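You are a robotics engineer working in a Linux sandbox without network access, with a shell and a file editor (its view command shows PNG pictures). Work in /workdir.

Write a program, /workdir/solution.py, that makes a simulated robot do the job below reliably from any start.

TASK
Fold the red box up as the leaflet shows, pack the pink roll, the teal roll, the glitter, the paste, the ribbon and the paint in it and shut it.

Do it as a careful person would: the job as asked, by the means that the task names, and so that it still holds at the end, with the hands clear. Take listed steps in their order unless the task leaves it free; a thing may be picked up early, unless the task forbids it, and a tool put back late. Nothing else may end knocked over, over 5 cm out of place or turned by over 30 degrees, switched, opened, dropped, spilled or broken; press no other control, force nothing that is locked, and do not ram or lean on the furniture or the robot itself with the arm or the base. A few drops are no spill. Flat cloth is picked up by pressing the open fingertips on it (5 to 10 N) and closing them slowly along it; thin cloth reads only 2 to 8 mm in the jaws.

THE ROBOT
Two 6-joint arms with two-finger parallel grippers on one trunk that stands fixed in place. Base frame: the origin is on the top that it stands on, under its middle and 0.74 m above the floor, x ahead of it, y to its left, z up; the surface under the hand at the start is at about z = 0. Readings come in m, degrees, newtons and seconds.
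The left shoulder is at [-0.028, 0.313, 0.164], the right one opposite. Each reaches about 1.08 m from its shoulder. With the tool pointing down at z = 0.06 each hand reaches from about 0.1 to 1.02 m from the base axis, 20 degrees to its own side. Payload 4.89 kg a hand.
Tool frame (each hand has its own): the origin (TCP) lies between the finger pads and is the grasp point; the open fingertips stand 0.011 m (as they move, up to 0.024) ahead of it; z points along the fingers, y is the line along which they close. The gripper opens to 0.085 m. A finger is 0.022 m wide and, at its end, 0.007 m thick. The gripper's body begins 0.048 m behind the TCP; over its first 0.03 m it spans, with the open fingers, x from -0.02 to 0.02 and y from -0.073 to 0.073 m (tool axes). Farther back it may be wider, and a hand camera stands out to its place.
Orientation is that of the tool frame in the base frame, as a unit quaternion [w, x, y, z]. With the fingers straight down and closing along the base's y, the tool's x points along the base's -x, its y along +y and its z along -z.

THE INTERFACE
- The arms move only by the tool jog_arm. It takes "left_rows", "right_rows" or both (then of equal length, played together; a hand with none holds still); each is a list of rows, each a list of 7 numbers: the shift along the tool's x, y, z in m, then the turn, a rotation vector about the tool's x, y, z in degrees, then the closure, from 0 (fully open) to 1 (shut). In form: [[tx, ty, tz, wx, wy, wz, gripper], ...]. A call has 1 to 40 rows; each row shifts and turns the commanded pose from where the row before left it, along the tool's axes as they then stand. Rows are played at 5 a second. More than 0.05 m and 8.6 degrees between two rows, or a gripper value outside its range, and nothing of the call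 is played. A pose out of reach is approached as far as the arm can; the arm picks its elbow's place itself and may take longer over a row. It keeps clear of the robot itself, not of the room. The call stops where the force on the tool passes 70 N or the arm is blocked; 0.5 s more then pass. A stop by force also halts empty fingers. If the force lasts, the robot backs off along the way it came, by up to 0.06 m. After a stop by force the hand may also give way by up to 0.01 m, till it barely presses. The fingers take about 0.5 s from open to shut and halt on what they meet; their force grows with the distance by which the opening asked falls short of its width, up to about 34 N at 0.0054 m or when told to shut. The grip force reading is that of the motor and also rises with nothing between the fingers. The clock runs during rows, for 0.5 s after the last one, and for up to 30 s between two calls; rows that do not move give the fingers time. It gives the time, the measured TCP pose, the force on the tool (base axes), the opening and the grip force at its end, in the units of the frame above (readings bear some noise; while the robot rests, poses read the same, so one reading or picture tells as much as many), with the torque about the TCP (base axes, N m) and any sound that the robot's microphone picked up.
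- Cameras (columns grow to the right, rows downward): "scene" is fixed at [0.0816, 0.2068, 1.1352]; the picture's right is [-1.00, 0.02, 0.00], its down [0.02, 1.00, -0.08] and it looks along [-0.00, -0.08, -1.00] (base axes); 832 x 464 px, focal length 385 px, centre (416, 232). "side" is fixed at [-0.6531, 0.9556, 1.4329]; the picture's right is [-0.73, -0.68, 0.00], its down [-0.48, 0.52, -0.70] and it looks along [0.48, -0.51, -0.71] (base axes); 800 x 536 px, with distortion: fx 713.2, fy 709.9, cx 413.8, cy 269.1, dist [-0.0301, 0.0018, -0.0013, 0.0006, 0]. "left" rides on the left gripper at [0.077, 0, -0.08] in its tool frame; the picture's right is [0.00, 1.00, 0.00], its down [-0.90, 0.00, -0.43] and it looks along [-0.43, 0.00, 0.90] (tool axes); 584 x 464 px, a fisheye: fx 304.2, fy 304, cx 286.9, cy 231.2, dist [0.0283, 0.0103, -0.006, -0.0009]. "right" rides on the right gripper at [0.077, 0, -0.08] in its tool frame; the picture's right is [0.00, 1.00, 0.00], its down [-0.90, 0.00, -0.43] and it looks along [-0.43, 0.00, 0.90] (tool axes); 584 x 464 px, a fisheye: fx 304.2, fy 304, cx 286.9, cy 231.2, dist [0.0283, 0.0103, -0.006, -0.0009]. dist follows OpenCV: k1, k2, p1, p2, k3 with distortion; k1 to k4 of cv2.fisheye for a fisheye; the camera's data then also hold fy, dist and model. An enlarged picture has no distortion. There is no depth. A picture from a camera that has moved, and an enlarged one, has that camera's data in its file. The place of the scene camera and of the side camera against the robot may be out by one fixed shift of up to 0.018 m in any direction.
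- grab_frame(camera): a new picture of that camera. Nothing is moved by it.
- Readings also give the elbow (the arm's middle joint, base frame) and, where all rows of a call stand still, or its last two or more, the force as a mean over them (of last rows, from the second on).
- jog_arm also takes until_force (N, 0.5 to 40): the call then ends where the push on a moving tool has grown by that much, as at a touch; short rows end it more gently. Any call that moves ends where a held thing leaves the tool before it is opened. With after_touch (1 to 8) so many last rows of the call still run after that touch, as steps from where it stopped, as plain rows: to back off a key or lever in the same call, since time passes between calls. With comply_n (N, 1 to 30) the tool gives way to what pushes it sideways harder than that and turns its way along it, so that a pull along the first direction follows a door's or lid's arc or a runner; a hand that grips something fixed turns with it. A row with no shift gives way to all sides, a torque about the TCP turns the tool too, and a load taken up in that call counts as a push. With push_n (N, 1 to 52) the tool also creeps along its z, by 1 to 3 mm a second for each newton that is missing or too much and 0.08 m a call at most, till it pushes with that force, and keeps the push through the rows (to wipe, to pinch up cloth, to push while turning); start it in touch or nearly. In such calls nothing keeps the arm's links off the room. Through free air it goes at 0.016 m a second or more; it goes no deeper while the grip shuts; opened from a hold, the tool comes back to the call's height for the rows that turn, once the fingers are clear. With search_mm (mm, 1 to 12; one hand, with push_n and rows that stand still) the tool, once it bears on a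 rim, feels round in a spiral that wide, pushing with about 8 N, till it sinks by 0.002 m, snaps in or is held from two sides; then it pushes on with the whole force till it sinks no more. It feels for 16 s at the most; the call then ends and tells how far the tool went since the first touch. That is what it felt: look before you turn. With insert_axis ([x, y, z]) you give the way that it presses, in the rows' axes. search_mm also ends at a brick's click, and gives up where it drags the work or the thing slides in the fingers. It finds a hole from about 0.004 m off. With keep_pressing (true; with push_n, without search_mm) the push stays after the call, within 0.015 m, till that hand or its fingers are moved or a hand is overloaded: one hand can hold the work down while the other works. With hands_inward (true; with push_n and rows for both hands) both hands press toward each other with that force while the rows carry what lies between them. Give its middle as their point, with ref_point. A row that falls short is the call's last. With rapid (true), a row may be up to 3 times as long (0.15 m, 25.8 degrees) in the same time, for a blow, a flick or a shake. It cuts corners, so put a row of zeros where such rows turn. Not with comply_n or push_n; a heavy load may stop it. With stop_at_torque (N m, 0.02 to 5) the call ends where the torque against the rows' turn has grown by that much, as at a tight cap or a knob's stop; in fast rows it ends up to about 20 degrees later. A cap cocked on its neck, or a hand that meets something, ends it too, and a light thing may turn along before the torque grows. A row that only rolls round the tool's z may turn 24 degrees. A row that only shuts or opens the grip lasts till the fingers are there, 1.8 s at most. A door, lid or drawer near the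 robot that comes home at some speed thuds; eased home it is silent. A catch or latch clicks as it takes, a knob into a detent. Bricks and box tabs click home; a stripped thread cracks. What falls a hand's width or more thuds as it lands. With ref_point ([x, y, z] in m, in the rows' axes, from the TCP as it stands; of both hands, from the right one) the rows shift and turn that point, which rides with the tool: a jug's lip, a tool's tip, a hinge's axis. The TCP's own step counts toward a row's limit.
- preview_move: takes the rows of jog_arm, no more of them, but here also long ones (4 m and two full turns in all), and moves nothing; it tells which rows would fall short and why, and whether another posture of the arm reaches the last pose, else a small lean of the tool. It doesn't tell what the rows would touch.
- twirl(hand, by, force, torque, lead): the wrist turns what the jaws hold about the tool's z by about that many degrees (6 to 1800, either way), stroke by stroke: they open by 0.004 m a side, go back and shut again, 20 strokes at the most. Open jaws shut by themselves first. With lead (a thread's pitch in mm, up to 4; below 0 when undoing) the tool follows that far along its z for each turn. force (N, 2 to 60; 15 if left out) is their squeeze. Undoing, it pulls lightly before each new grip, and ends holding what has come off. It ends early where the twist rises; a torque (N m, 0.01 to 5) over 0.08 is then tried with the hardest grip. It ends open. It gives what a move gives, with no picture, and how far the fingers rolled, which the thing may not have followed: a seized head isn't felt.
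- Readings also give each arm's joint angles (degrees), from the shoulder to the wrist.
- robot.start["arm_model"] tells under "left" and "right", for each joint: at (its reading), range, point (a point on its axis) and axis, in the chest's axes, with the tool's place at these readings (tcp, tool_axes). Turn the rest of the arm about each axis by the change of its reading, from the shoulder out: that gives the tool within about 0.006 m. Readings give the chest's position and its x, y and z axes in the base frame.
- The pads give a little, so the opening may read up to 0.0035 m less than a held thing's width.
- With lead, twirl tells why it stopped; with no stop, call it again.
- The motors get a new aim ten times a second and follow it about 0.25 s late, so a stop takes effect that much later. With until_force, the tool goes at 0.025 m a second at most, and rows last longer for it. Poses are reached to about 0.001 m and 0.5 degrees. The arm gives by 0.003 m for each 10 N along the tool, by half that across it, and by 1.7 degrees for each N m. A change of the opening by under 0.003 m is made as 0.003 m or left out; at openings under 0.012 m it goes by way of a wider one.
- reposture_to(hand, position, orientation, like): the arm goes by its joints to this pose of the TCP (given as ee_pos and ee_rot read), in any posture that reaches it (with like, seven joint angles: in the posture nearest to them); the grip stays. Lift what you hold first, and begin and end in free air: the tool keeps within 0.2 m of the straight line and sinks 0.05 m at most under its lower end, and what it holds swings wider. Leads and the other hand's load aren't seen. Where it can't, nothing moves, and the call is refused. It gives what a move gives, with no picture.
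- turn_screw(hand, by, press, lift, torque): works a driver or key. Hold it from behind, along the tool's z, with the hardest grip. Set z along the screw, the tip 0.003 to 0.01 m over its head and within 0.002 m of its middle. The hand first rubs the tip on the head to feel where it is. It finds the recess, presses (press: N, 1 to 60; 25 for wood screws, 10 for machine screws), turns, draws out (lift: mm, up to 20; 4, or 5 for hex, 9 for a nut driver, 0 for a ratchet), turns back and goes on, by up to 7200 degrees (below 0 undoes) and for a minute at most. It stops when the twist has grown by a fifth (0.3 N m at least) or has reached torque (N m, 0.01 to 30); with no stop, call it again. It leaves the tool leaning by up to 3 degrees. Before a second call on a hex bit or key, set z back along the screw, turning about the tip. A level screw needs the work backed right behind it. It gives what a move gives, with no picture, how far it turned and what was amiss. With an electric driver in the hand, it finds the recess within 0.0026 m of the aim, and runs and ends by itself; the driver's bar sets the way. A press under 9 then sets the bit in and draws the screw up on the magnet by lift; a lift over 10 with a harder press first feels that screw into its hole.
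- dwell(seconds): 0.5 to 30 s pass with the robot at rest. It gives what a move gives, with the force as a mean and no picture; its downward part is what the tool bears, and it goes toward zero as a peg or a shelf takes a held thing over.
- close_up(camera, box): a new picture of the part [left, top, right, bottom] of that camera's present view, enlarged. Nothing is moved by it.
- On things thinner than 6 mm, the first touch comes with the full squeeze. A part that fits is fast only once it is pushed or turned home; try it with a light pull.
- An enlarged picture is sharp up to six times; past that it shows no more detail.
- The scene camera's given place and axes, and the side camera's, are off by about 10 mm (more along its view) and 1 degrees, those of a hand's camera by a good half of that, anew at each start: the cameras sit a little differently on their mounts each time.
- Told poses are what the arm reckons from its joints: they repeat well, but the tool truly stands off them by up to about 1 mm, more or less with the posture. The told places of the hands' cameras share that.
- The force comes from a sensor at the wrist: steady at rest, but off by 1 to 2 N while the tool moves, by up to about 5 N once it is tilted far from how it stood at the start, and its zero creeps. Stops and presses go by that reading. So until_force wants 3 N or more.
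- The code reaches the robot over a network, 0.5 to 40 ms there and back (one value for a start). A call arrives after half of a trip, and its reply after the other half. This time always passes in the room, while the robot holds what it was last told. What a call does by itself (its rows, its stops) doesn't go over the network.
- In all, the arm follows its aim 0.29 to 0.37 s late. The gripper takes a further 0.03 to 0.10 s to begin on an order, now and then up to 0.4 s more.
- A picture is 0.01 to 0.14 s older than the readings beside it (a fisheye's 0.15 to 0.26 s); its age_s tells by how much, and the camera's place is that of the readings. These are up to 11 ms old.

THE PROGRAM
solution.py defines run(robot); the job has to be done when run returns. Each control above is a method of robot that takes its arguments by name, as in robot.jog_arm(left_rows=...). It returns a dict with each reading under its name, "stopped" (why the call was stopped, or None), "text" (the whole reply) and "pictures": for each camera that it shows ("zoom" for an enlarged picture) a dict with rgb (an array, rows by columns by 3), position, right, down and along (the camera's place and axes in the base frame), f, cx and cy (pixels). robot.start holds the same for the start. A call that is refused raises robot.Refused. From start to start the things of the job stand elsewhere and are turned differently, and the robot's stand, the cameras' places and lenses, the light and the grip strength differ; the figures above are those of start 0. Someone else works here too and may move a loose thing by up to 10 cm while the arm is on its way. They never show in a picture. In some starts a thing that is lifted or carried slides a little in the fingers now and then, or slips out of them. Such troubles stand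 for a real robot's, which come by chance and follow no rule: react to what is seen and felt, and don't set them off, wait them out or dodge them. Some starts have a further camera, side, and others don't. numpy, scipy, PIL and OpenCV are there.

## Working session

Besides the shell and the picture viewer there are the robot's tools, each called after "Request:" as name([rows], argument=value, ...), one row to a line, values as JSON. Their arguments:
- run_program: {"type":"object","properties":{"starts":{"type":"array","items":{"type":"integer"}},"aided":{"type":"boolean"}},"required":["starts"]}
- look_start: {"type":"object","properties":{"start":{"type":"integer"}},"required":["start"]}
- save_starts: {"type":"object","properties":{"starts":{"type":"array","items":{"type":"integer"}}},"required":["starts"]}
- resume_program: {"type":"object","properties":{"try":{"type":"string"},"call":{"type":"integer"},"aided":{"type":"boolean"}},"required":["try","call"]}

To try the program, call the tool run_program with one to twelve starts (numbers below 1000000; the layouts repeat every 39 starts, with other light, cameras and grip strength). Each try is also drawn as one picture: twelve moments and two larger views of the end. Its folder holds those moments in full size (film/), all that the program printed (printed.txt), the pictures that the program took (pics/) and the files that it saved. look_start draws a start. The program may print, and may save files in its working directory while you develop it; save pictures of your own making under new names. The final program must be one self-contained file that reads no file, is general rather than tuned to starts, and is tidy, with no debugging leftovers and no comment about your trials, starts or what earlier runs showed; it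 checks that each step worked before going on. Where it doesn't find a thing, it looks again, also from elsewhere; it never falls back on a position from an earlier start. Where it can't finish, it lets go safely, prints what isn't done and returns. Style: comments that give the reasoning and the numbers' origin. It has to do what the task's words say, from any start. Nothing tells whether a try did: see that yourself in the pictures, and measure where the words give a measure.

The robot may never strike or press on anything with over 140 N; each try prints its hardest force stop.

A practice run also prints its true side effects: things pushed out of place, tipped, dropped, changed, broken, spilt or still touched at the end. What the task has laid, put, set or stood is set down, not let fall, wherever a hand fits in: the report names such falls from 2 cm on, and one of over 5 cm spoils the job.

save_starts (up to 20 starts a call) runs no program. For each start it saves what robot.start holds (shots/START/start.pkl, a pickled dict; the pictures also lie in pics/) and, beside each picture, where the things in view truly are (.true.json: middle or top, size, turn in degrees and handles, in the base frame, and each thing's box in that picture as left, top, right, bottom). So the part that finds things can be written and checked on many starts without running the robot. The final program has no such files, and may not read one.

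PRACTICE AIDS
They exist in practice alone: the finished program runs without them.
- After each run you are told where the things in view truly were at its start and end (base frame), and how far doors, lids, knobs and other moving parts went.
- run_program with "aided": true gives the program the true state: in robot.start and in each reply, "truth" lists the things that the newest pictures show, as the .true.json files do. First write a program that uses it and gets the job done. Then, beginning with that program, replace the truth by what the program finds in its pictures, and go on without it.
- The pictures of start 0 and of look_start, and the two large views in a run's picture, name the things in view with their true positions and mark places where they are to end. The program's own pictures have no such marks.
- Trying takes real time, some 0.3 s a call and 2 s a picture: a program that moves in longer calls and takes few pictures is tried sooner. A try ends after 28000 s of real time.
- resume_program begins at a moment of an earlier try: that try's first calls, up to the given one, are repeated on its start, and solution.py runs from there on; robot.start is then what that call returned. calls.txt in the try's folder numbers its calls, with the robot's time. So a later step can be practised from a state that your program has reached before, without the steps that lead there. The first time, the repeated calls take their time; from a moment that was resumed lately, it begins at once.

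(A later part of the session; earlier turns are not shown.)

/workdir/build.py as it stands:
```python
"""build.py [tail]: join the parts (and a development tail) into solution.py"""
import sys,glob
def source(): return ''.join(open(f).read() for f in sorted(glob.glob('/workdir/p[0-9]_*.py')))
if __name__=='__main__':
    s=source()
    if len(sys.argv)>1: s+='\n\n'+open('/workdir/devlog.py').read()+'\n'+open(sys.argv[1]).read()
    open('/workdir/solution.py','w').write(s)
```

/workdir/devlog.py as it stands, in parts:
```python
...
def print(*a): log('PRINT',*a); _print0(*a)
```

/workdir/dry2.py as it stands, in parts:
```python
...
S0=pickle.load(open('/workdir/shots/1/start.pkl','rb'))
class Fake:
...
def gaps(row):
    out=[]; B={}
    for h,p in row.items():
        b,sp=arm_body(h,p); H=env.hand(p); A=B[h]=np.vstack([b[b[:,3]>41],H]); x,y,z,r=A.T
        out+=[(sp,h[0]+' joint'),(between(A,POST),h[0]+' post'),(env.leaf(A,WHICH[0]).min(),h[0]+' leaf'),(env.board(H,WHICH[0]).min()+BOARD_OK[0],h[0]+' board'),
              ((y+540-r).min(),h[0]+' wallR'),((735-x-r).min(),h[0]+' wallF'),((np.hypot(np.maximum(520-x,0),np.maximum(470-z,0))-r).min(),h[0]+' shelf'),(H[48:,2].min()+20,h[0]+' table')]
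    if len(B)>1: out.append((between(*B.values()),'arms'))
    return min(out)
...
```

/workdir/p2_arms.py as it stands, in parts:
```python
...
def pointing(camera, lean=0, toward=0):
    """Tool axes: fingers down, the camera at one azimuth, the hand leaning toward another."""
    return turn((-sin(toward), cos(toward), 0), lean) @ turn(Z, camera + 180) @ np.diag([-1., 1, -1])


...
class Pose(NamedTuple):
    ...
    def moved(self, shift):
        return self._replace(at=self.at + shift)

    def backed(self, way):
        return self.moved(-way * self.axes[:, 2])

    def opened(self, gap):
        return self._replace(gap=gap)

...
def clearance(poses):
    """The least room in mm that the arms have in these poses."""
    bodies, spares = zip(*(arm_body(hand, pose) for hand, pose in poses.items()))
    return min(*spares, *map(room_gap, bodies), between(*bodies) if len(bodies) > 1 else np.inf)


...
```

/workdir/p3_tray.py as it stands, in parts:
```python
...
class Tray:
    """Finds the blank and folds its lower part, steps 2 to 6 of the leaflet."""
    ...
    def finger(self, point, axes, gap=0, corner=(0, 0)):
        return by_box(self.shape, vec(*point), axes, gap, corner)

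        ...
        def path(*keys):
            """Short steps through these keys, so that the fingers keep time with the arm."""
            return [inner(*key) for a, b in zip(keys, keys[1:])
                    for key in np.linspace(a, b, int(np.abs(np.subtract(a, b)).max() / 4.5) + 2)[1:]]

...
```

```bash
cd /workdir && for s in 13 14 15 16; do echo == $s; grep "LOOK" runs/049_start$s/log.txt | grep -v "pack\|survey" | cut -c1-200 | sed 's/ LOOK//' | awk 'NR<=24' | sed -n '1~2p;24p' | cut -c1-150; done; grep -v FIND runs/049_start13/log.txt | sed -n '/raise_front:783/,/seek/p' | cut -c1-210
```

```text
== 13
  #5 calibrate:613 ok 689 0.01 172.4 78.1 -15.5 [173 78 -16] 
  #13 to_bench:632 ok 449 0.00 269.2 48.4 -6.3 [270 48 -6] 
  #29 fold_side:727 ok 210 0.01 269.5 49.0 -6.3 [270 48 -6] Ls=79[80] Lb=0[-0] Lf=0[-0]
  #46 fold_side:727 ok 280 0.01 269.0 48.4 -6.2 [270 48 -6] Ls=80[80] Rs=80[81] Rb=0[-0] Rf=0[-0]
  #56 fold_ear:758 ok 214 0.01 269.4 48.4 -6.2 [270 48 -6] Ls=75[76] Rs=78[81] Lf=80[78]
  #66 fold_ear:758 ok 183 0.00 270.2 48.8 -6.7 [271 49 -7] Ls=74[76] Rs=75[75] Rf=80[81] Lf=80
  #78 fold_ear:758 ok 302 0.01 270.8 49.7 -6.8 [272 49 -7] Ls=75[76] Rs=81[81] Rb=80[81] Rf=80[81] Lf=80[78]
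  #87 fold_ear:748 ok 263 0.00 271.1 49.3 -6.7 [272 49 -7] Ls=74[76] Rs=80[81] Rb=80[81] Rf=80[81] Lf=80[78]
  #99 raise_front:770 ok 171 0.03 270.3 48.4 -6.9 [272 49 -7] Ls=79[81] Rs=80[81] Rb=80[81] Lb=80[82] Rf=80 Lf=80[78]
  #119 raise_front:777 gauge Ls=79[81] Rs=80[81] Rb=80[81] Lb=80[82] Rf=80 Lf=80[78] T=4[10] I=0[8]
  #135 raise_front:783 gauge Ls=79[77] Rs=80[79] Rb=80[81] Lb=80[82] Rf=80 Lf=80[78] F=56 T=5[11] I=0[9]
  #151 take:863 ok 130 0.00 269.9 47.9 -6.1 [270 49 -7] Ls=89[89] Rs=89[89] Rb=80 Lb=80[82] Rf=90[90] Lf=90[90] F=90[90] T=81[82] I=99[98]
  #157 fold_pinched:907 ok 138 0.03 263.8 66.7 -7.6 [255 66 -8] Ls=89[89] Rs=89[89] Rb=80 Lb=80 Rf=90[90] Lf=90[90] F=90[90] T=81[81] I=99[100] B=-3
== 14
  #5 calibrate:613 ok 678 0.01 169.6 97.5 5.3 [170 96 6] 
  #13 to_bench:632 ok 439 0.01 271.3 48.0 -8.7 [272 47 -8] 
  #30 fold_side:727 ok 176 0.01 270.9 45.1 -8.5 [271 46 -8] Ls=78[80] Lb=0[-0] Lf=0[-0]
  #47 fold_side:727 ok 267 0.02 270.7 47.2 -8.5 [271 47 -8] Ls=80[80] Rs=80[81] Rb=0[-0] Rf=0[-0]
  #57 fold_ear:758 ok 187 0.01 272.5 47.2 -8.6 [272 47 -8] Ls=74[75] Rs=80[81] Lf=88[78]
  #67 fold_ear:758 ok 191 0.01 273.1 47.8 -8.9 [273 48 -8] Ls=73[75] Rs=75[75] Rf=80[80] Lf=88
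  #79 fold_ear:758 ok 314 0.01 273.2 48.1 -9.1 [274 48 -8] Ls=74[75] Rs=81[81] Rb=84[81] Rf=80[80] Lf=88[78]
  #91 fold_ear:758 ok 220 0.00 272.1 48.0 -9.0 [274 48 -8] Ls=80[81] Rs=81[81] Rb=84[81] Lb=80[82] Rf=80[78] Lf=88[77]
  #103 raise_front:777 gauge Ls=79[81] Rs=81[81] Rb=84[81] Lb=80[82] Rf=80 Lf=88[77] T=13[4] I=0[11]
  #118 roll_front:801 ok 206 0.02 276.1 48.5 -9.5 [276 48 -9] Ls=80[81] Rs=79[81] Rb=84[80] Lb=80[81] Rf=80 Lf=88[80] F=51 T=20[13] I=2[62]
== 15
  #5 calibrate:613 ok 623 0.01 150.8 85.0 -12.7 [151 84 -13] 
  #14 to_bench:632 ok 423 0.00 272.3 47.4 -6.5 [272 47 -6] 
  #32 fold_side:727 ok 232 0.01 272.2 47.2 -6.4 [273 47 -6] Ls=79[80] Lb=0[-1] Lf=0[-1]
  #48 fold_side:727 ok 280 0.01 272.5 47.1 -6.5 [272 47 -6] Ls=79[80] Rs=81[81] Rb=0[-0] Rf=0[-0]
  #58 fold_ear:758 ok 201 0.01 272.2 47.0 -6.4 [273 47 -6] Ls=74[75] Rs=79[81] Lf=80[79]
  #68 fold_ear:758 ok 194 0.00 272.9 47.8 -6.8 [274 48 -7] Ls=74[75] Rs=75[76] Rf=80[80] Lf=80
  #80 fold_ear:758 ok 303 0.01 274.3 47.7 -6.6 [274 48 -7] Ls=74[75] Rs=82[82] Rb=88[82] Rf=80[80] Lf=80[78]
  #92 fold_ear:758 ok 270 0.00 274.6 47.5 -6.9 [274 47 -7] Ls=79[81] Rs=80[82] Rb=88[82] Lb=80[81] Rf=80[80] Lf=80[78]
  #104 raise_front:777 gauge Ls=79[80] Rs=80[82] Rb=88[82] Lb=80[81] Rf=80 Lf=80[78] T=16[6] I=0[10]
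  #122 roll_front:826 ok 279 0.00 271.8 49.3 -6.9 [273 48 -7] Ls=88[89] Rs=88[89] Rb=88[82] Lb=80 Rf=90[90] Lf=90[90] F=92[90] T=81[84] I=99[95]
  #131 fold_pinched:907 ok 109 0.00 261.8 64.2 -6.0 [254 63 -8] Ls=89[89] Rs=89[89] Rb=88 Lb=80 Rf=90[90] Lf=90[90] F=90[90] T=81[84] I=99[96] B=-1
  #147 fold_pinched:907 ok 156 0.02 261.4 81.0 -84.1 [261 81 -84] Ls=89[89] Rs=89[89] Rb=88 Lb=80 Rf=90[90] Lf=90[90] F=90[90] T=81[84] I=99[97] B=36 
  #154 fold_pinched:921 ok 155 0.00 261.6 81.0 -84.2 [261 81 -84] Ls=89[89] Rs=89[89] Rb=88 Lb=80 Rf=90[90] Lf=90[90] F=90[90] T=81[84] I=99[97] B=37 
== 16
  #5 calibrate:613 ok 654 0.01 153.8 93.4 7.3 [154 94 7] 
  #13 to_bench:632 ok 435 0.01 266.0 49.3 -6.7 [266 50 -7] 
  #31 fold_side:727 ok 196 0.01 266.1 51.9 -6.6 [266 50 -7] Ls=79[80] Lb=0[-1] Lf=0[-1]
  #47 fold_side:727 ok 237 0.01 265.3 49.6 -6.7 [266 50 -7] Ls=80[80] Rs=80[81] Rb=0[-0] Rf=0[-0]
  #57 fold_ear:758 ok 180 0.01 264.4 51.6 -6.5 [266 50 -7] Ls=72[74] Rs=79[81] Lf=84[78]
  #67 fold_ear:758 ok 180 0.00 266.0 52.2 -7.0 [267 51 -8] Ls=72[74] Rs=75[76] Rf=80[79] Lf=84
  #79 fold_ear:758 ok 278 0.01 267.0 50.4 -7.0 [267 51 -8] Ls=72[74] Rs=82[81] Rb=92[81] Rf=80[79] Lf=84[78]
  #88 fold_ear:748 ok 260 0.00 269.0 50.3 -7.1 [267 51 -8] Ls=73[74] Rs=81[81] Rb=92[81] Rf=80[79] Lf=84[78]
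  #100 fold_ear:748 ok 262 0.00 269.0 50.3 -7.0 [267 51 -8] Ls=73[74] Rs=81[81] Rb=92[81] Rf=80[79] Lf=84[78]
  #135 LOOK raise_front:783 gauge Ls=79[77] Rs=80[79] Rb=80[81] Lb=80[82] Rf=80 Lf=80[78] F=56 T=5[11] I=0[9]
#136 264s roll_front:806 l(-38.5 11.1 61.3) F(-1.4 4.0 21.6) w0.0 | r(34.7 25.8 6.7) F(3.2 -0.8 24.8) w0.0  
#137 267s roll_front:806 l(-56.0 11.1 62.4) F(0.7 1.1 3.3) w0.0 | r(34.7 25.8 6.7) F(3.1 -0.8 24.9) w0.0  
#138 273s roll_front:808 l(-58.5 11.1 25.4) F(2.3 0.9 4.1) w28.1 | r(34.6 25.8 6.7) F(3.1 -0.7 25.1) w0.0  
#139 276s roll_front:812 l(-66.7 11.5 23.7) F(3.5 0.0 -3.6) w9.3 | r(33.5 25.8 6.9) F(-0.2 -0.2 25.1) w0.0  
#140 281s roll_front:817 l(-67.8 11.1 24.5) F(0.2 0.0 -1.0) w9.3 | r(-69.1 -55.8 81.4) F(0.8 -0.3 0.2) w0.0  
#141 283s press:637 l(-67.5 11.3 23.5) F(-1.1 2.0 8.5) w9.3 | r(-67.7 -55.0 59.9) F(-1.5 -3.2 24.6) w0.0  
#142 284s press:644 l(-67.5 11.3 23.4) F(-0.9 2.4 8.9) w9.3 | r(-67.5 -54.9 59.8) F(-3.0 -4.5 32.5) w0.0  
#143 286s roll_front:819 l(-67.4 11.4 23.2) F(1.1 0.2 -1.4) w9.3 | r(-66.9 -55.0 59.0) F(-1.3 -4.5 30.5) w0.0  
#144 287s roll_front:821 l(-67.4 11.5 23.2) F(1.1 0.8 -1.5) w9.6 | r(-66.8 -55.0 58.1) F(-1.2 -3.1 37.4) w0.0 heard: click, click 
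#145 289s roll_front:822 l(-67.6 11.7 68.9) F(-0.4 0.2 -0.8) w24.9 | r(-66.4 -54.8 57.9) F(-0.3 -3.4 36.4) w0.0  
#146 290s roll_front:823 l(-68.2 12.0 105.1) F(0.3 0.2 -0.7) w24.9 | r(-68.3 -55.2 109.0) F(0.8 -0.2 -0.2) w0.0  
  #148 LOOK roll_front:826 ok 271 0.00 268.5 51.9 -7.2 [270 49 -7] Ls=89[89] Rs=88[89] Rb=80[81] Lb=80 Rf=90[90] Lf=90[90] F=93[90] T=81[82] I=99[98]
#149 294s bring:925 l(-65.9 8.3 105.1) F(0.1 0.4 -0.9) w24.9 | r(218.2 -286.8 127.7) F(-0.4 -0.0 -0.7) w29.9  
#150 296s take:862 l(-67.5 -0.3 107.9) F(0.3 0.1 -0.4) w29.6 | r(218.0 -286.7 127.8) F(-0.4 -0.0 -0.6) w29.9  
  #151 LOOK take:863 ok 130 0.00 269.9 47.9 -6.1 [270 49 -7] Ls=89[89] Rs=89[89] Rb=80 Lb=80[82] Rf=90[90] Lf=90[90] F=90[90] T=81[82] I=99[98]
#152 299s take:865 l(-68.0 -0.5 16.7) F(-0.2 0.4 0.0) w9.6 | r(210.9 -286.9 127.8) F(-0.2 -0.0 -0.9) w29.9  
#153 300s carry:894 l(-77.1 14.8 16.9) F(0.2 0.3 -0.6) w9.6 | r(210.9 -286.7 127.8) F(-0.3 -0.0 -0.8) w29.9  
#154 302s carry:894 l(-75.8 -0.4 17.0) F(0.8 -0.3 -0.8) w9.6 | r(230.0 -292.7 127.7) F(0.0 0.0 -0.7) w29.9  
#155 307s fold_pinched:906 l(-75.8 -0.2 17.0) F(1.0 -0.1 -1.2) w9.3 | r(223.9 -145.3 147.6) F(2.7 2.1 2.9) w29.9  
  #157 LOOK fold_pinched:907 ok 138 0.03 263.8 66.7 -7.6 [255 66 -8] Ls=89[89] Rs=89[89] Rb=80 Lb=80 Rf=90[90] Lf=90[90] F=90[90] T=81[81] I=99[100] B=-3
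#158 311s fold_pinched:908 l(-77.1 -4.5 17.1) F(0.5 -0.1 -1.1) w9.3 | r(194.5 -110.3 125.0) F(3.2 1.7 2.7) w3.2  
#159 313s fold_pinched:912 l(-69.4 -4.4 17.8) F(-3.8 1.3 -0.4) w9.3 | r(207.9 -110.4 68.0) F(5.9 0.5 2.9) w3.2  
#160 315s fold_pinched:913 l(-69.4 -4.8 17.5) F(-2.3 1.6 0.1) w9.6 | r(71.4 -110.8 154.8) F(4.1 -0.6 -0.1) w3.2  
#161 319s fold_pinched:914 l(-69.3 -4.7 17.5) F(-2.2 1.1 -0.3) w9.6 | r(71.1 -110.4 155.0) F(4.0 -0.2 -0.3) w3.2  
#162 320s fold_pinched:915 l(-69.0 -4.8 17.6) F(-1.7 1.0 -0.1) w9.3 | r(157.8 -110.6 127.0) F(3.5 0.5 1.6) w3.2  
#163 325s fold_pinched:916 l(-69.6 -4.0 17.8) F(-3.9 3.5 1.9) w9.6 | r(162.6 -59.1 125.2) F(1.4 -4.6 2.7) w3.2  
#164 330s fold_pinched:917 l(-69.5 -4.1 17.8) F(-3.6 4.0 1.0) w9.6 | r(162.6 -59.1 125.2) F(1.6 -4.1 2.5) w3.2  
#165 332s fold_pinched:918 l(-69.3 -4.5 17.4) F(-1.8 1.8 -0.2) w9.6 | r(158.7 -83.4 129.4) F(1.6 -1.5 1.2) w3.2  
#166 334s fold_pinched:920 l(-68.5 -5.2 17.5) F(-0.0 1.1 -0.7) w9.6 | r(158.6 -84.4 171.5) F(-0.4 -0.3 -0.4) w15.9  
  #168 LOOK fold_pinched:921 ok 138 0.00 263.7 66.4 -8.0 [263 64 -8] Ls=89[89] Rs=89[89] Rb=80 Lb=80 Rf=90[90] Lf=90[90] F=90[90] T=81[80] I=99[100] B=39 Rw=83[86]
#169 341s bring:925 l(-68.4 -5.2 17.5) F(-0.5 0.7 -0.8) w9.3 | r(228.7 -297.5 127.9) F(0.0 0.5 0.2) w29.9  
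#170 344s carry:894 l(-23.8 78.2 17.2) F(-0.3 -0.0 0.0) w9.3 | r(228.6 -297.4 127.9) F(-0.1 0.6 -0.2) w29.9  
#171 350s fold_pinched:906 l(-67.8 -4.1 17.2) F(0.0 -0.5 0.1) w9.3 | r(218.7 145.1 119.0) F(-1.3 2.2 3.3) w29.9  
  #173 LOOK fold_pinched:907 ok 183 0.01 262.7 79.9 -83.6 [261 79 -84] Ls=89[89] Rs=89[89] Rb=80 Lb=80 Rf=90[90] Lf=90[90] F=90[90] T=81[80] I=99[100] B=39 Rw=82
#174 354s fold_pinched:908 l(-68.2 -4.2 17.3) F(-0.3 -0.5 0.1) w9.3 | r(190.0 109.2 97.4) F(-0.3 2.8 3.2) w2.9  
#175 358s fold_pinched:916 l(-68.3 -4.1 17.6) F(-0.4 0.0 0.3) w9.6 | r(162.9 56.9 124.9) F(0.1 0.5 -1.7) w3.2  
#176 363s fold_pinched:917 l(-68.2 -4.1 17.5) F(-1.9 -0.6 3.8) w9.6 | r(162.9 56.8 124.5) F(0.7 -0.1 -1.7) w3.2  
#177 365s fold_pinched:918 l(-68.3 -3.9 17.2) F(0.4 0.8 0.1) w9.3 | r(159.2 82.3 129.8) F(-0.2 -1.3 -0.7) w2.9  
#178 368s fold_pinched:920 l(-68.4 -4.1 17.2) F(-0.2 -0.2 0.2) w9.3 | r(158.8 83.0 171.8) F(0.6 -0.5 -0.1) w15.9  
  #180 LOOK fold_pinched:921 ok 155 0.00 261.0 79.9 -83.6 [261 80 -84] Ls=89[89] Rs=89[89] Rb=80 Lb=80 Rf=90[90] Lf=90[90] F=90[90] T=81[80] I=99[101] B=39 Rw=84 Lw=84[86]
#181 375s fold_pinched:906 l(-68.1 -2.5 17.2) F(-0.5 -0.3 -0.2) w9.3 | r(260.2 -3.2 155.0) F(-1.1 2.5 3.5) w29.9  
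  #183 LOOK fold_pinched:907 ok 165 0.06 262.9 80.1 -83.7 [261 80 -84] Ls=89[89] Rs=89[89] Rb=80 Lb=80 Rf=90[90] Lf=90[90] F=90[90] T=81[80] I=99[101] B=37 Fl=0[-9] Rw=85 Lw=88
#184 379s fold_pinched:908 l(-68.2 -4.6 17.2) F(-0.7 -0.2 -0.1) w9.3 | r(237.1 -40.7 129.8) F(-0.9 2.8 2.9) w3.2  
#185 383s fold_pinched:916 l(-68.0 -4.6 17.5) F(1.0 0.2 0.2) w9.3 | r(193.3 -40.8 137.3) F(-1.6 -0.3 2.2) w3.2  
#186 388s fold_pinched:917 l(-68.0 -4.7 17.4) F(1.1 -0.8 0.3) w9.3 | r(193.4 -40.9 137.2) F(-1.2 0.4 2.2) w3.2  
#187 390s fold_pinched:918 l(-67.9 -4.5 17.3) F(0.1 0.2 -0.3) w9.3 | r(195.9 -40.5 157.0) F(-0.9 0.3 1.1) w2.9  
#188 393s fold_pinched:920 l(-68.2 -4.5 17.2) F(-0.1 0.0 -0.6) w9.3 | r(188.9 -10.0 183.5) F(-0.5 -0.2 1.7) w15.9  
  #190 LOOK fold_pinched:921 ok 187 0.00 263.1 80.2 -83.8 [261 80 -84] Ls=89[89] Rs=89[89] Rb=80 Lb=80 Rf=90[90] Lf=90[90] F=90[90] T=81[80] I=99[101] B=41 Fl=86[55] Rw=80 Lw=85
#191 400s bring:925 l(-68.0 -4.8 17.2) F(0.1 0.3 -0.6) w9.3 | r(358.7 148.4 127.4) F(0.1 -0.6 0.2) w29.9  
#192 403s carry:894 l(6.8 -71.2 17.3) F(-0.8 0.2 -0.4) w9.3 | r(358.7 148.4 127.5) F(0.0 -0.7 0.0) w29.9  
#193 406s let_go:872 l(-68.4 -5.5 117.9) F(-0.0 0.3 -1.1) w24.1 | r(230.5 -293.0 127.4) F(-0.9 -0.2 -0.2) w29.9  
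#194 410s seek:1105 l(-66.4 -112.9 253.9) F(0.3 0.7 -1.1) w85.0 | r(228.0 -51.6 299.6) F(-1.1 -0.4 -1.3) w0.0  
```

```bash
cd /workdir && grep -v FIND runs/049_start13/log.txt | grep -B7 -A3 "no room" | cut -c1-200; grep LOOK runs/049_start1[35]/log.txt | grep "pack" | cut -c20-260 | sed 's/ \(Rb\|Lb\|Lf\|Rf\|F\|T\|I\|Ls\|Rs\)=[0-9]*\(\[[0-9]*\]\)\?//g' | awk 'NR%4==1'; grep "fold_pinched:921" runs/049_start15/log.txt | sed 's/ \(Rb\|Lb\|Lf\|Rf\|F\|T\|I\|Ls\|Rs\)=[0-9]*\(\[[0-9]*\]\)\?//g'
cat > /tmp/t3.py <<'E'
import sys,os; sys.path.insert(0,'/workdir'); os.chdir('/workdir')
from dry2 import *
j=Tray(Fake(S0)); j.shape=dict(x=276,y=48.5,yaw=-9.5)
L=j.finger((-63.7,12,21),pointing(90),9.3,(0,4.65)).opened(0); R=j.finger((-67,-66,38),pointing(-90,20,-90),corner=(11,0))
for k in range(0,160,20):
    r={'left':L.moved(Z*min(k,110)),'right':R.backed(min(k,50)).moved(Z*max(0,k-50))}; print(k,round(clearance(r)),gaps(r))
    r={'left':L.moved(Z*min(k,110)),'right':R.moved(Z*k)}; print('  ',k,round(clearance(r)),gaps(r))
E
python3 /tmp/t3.py
```

```text
#73 140s fold_ear:751 l(-27.8 24.5 6.1) F(-1.4 2.0 16.5) w0.0 | r(104.9 -72.1 26.5) F(-0.4 -0.7 -0.2) w0.0  
#74 143s fold_ear:754 l(-27.7 24.4 6.1) F(-1.3 2.5 16.2) w0.0 | r(55.0 -98.2 28.4) F(0.9 -6.6 0.6) w0.0  
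#75 144s fold_ear:755 l(-27.7 24.4 6.1) F(-0.8 2.7 16.5) w0.0 | r(54.6 -111.5 28.0) F(0.3 0.1 -0.4) w0.0  
#76 146s fold_ear:757 l(-27.6 24.7 107.8) F(0.8 -0.3 -1.0) w0.0 | r(54.8 -112.0 106.3) F(0.1 -0.5 -0.2) w0.0  
  #78 LOOK fold_ear:758 ok 302 0.01 270.8 49.7 -6.8 [272 49 -7] Ls=75[76] Rs=81[81] Rb=80[81] Rf=80[81] Lf=80[78]
#79 150s fold_ear:748 l(-28.5 -25.5 110.9) F(1.2 0.1 -1.3) w0.0 | r(98.8 125.7 116.7) F(0.1 -0.7 -0.9) w0.0  
  #81 LOOK fold_ear:748 ok 255 0.00 271.5 49.3 -6.6 [272 49 -7] Ls=74[76] Rs=80[81] Rb=80[81] Rf=80[81] Lf=80[78]
PRINT trying again: there is no room for the arms
#82 152s withdraw:584 l(-44.4 -19.3 157.6) F(1.5 -0.3 -1.5) w0.0 | r(98.1 125.4 166.7) F(0.3 -0.5 -0.4) w0.0  
#83 157s survey:569 l(2.6 -29.5 229.9) F(0.1 -0.1 -0.5) w85.0 | r(212.6 -285.7 216.5) F(-0.7 -0.2 0.3) w0.0  
  #84 LOOK survey:572 ok 191 0.00 270.8 49.9 -6.8 [272 49 -7] Ls=74[76] Rs=80[81] Rb=80[81] Lb=0[-0] Rf=80[81] Lf=80[78]
g.txt:  #201 LOOK pack:1165 ok 179 0.01 261.7 58.8 -7.6 [261 59 -8] B=39[38] Lid=0[5] Fl=92[55] Rw=80[86] Lw=82[86]
g.txt:  #239 LOOK pack:1165 ok 135 0.00 262.0 60.5 -7.9 [261 59 -8] B=39[38] Lid=0[5] Fl=94[55] Rw=80[86] Lw=82[86]
g.txt:  #283 LOOK pack:1165 ok 138 0.00 261.9 60.1 -7.9 [261 58 -8] B=38[38] Lid=0[4] Fl=95[55] Rw=80[86] Lw=81[86]
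g.txt:  #184 LOOK pack:1165 ok 174 0.02 262.4 63.0 -8.3 [262 61 -8] B=39[35] Lid=0[7] Fl=91[55] Rw=79[83] Lw=109[86]
g.txt:  #224 LOOK pack:1165 ok 133 0.01 263.0 61.0 -8.3 [262 61 -8] B=39[35] Lid=0[7] Fl=89[55] Rw=82[83] Lw=112[86]
g.txt:  #268 LOOK pack:1165 ok 135 0.01 263.2 61.3 -8.3 [262 61 -8] B=39[35] Lid=0[7] Fl=90[55] Rw=82[83] Lw=112[86]
  #142 LOOK fold_pinched:921 ok 105 0.01 262.7 63.5 -7.5 [262 64 -7] B=37 Rw=84[84]
  #154 LOOK fold_pinched:921 ok 155 0.00 261.6 81.0 -84.2 [261 81 -84] B=37 Rw=82 Lw=108[86]
  #164 LOOK fold_pinched:921 ok 138 0.00 262.3 81.0 -84.3 [261 81 -84] B=40 Fl=87[55] Rw=80 Lw=108
0 25 (np.float64(22.00514899109624), 'arms')
   0 25 (np.float64(22.00514899109624), 'arms')
20 32 (np.float64(28.634609528963942), 'arms')
   20 25 (np.float64(22.00514899109624), 'arms')
40 32 (np.float64(31.561230752458926), 'r wallR')
   40 25 (np.float64(22.00514899109624), 'arms')
60 13 (np.float64(12.784786521805472), 'r wallR')
   60 25 (np.float64(22.00514899109624), 'arms')
80 -2 (np.float64(-1.5482258870274563), 'r wallR')
   80 11 (np.float64(10.625974198370955), 'r wallR')
100 -14 (np.float64(-13.878829925848208), 'r wallR')
   100 -2 (np.float64(-1.7091708924866111), 'r wallR')
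120 -24 (np.float64(-24.35756647801196), 'r wallR')
   120 -12 (np.float64(-12.315643347055186), 'r wallR')
140 -33 (np.float64(-33.1488511499428), 'r wallR')
   140 -21 (np.float64(-21.319949045968997), 'r wallR')
```

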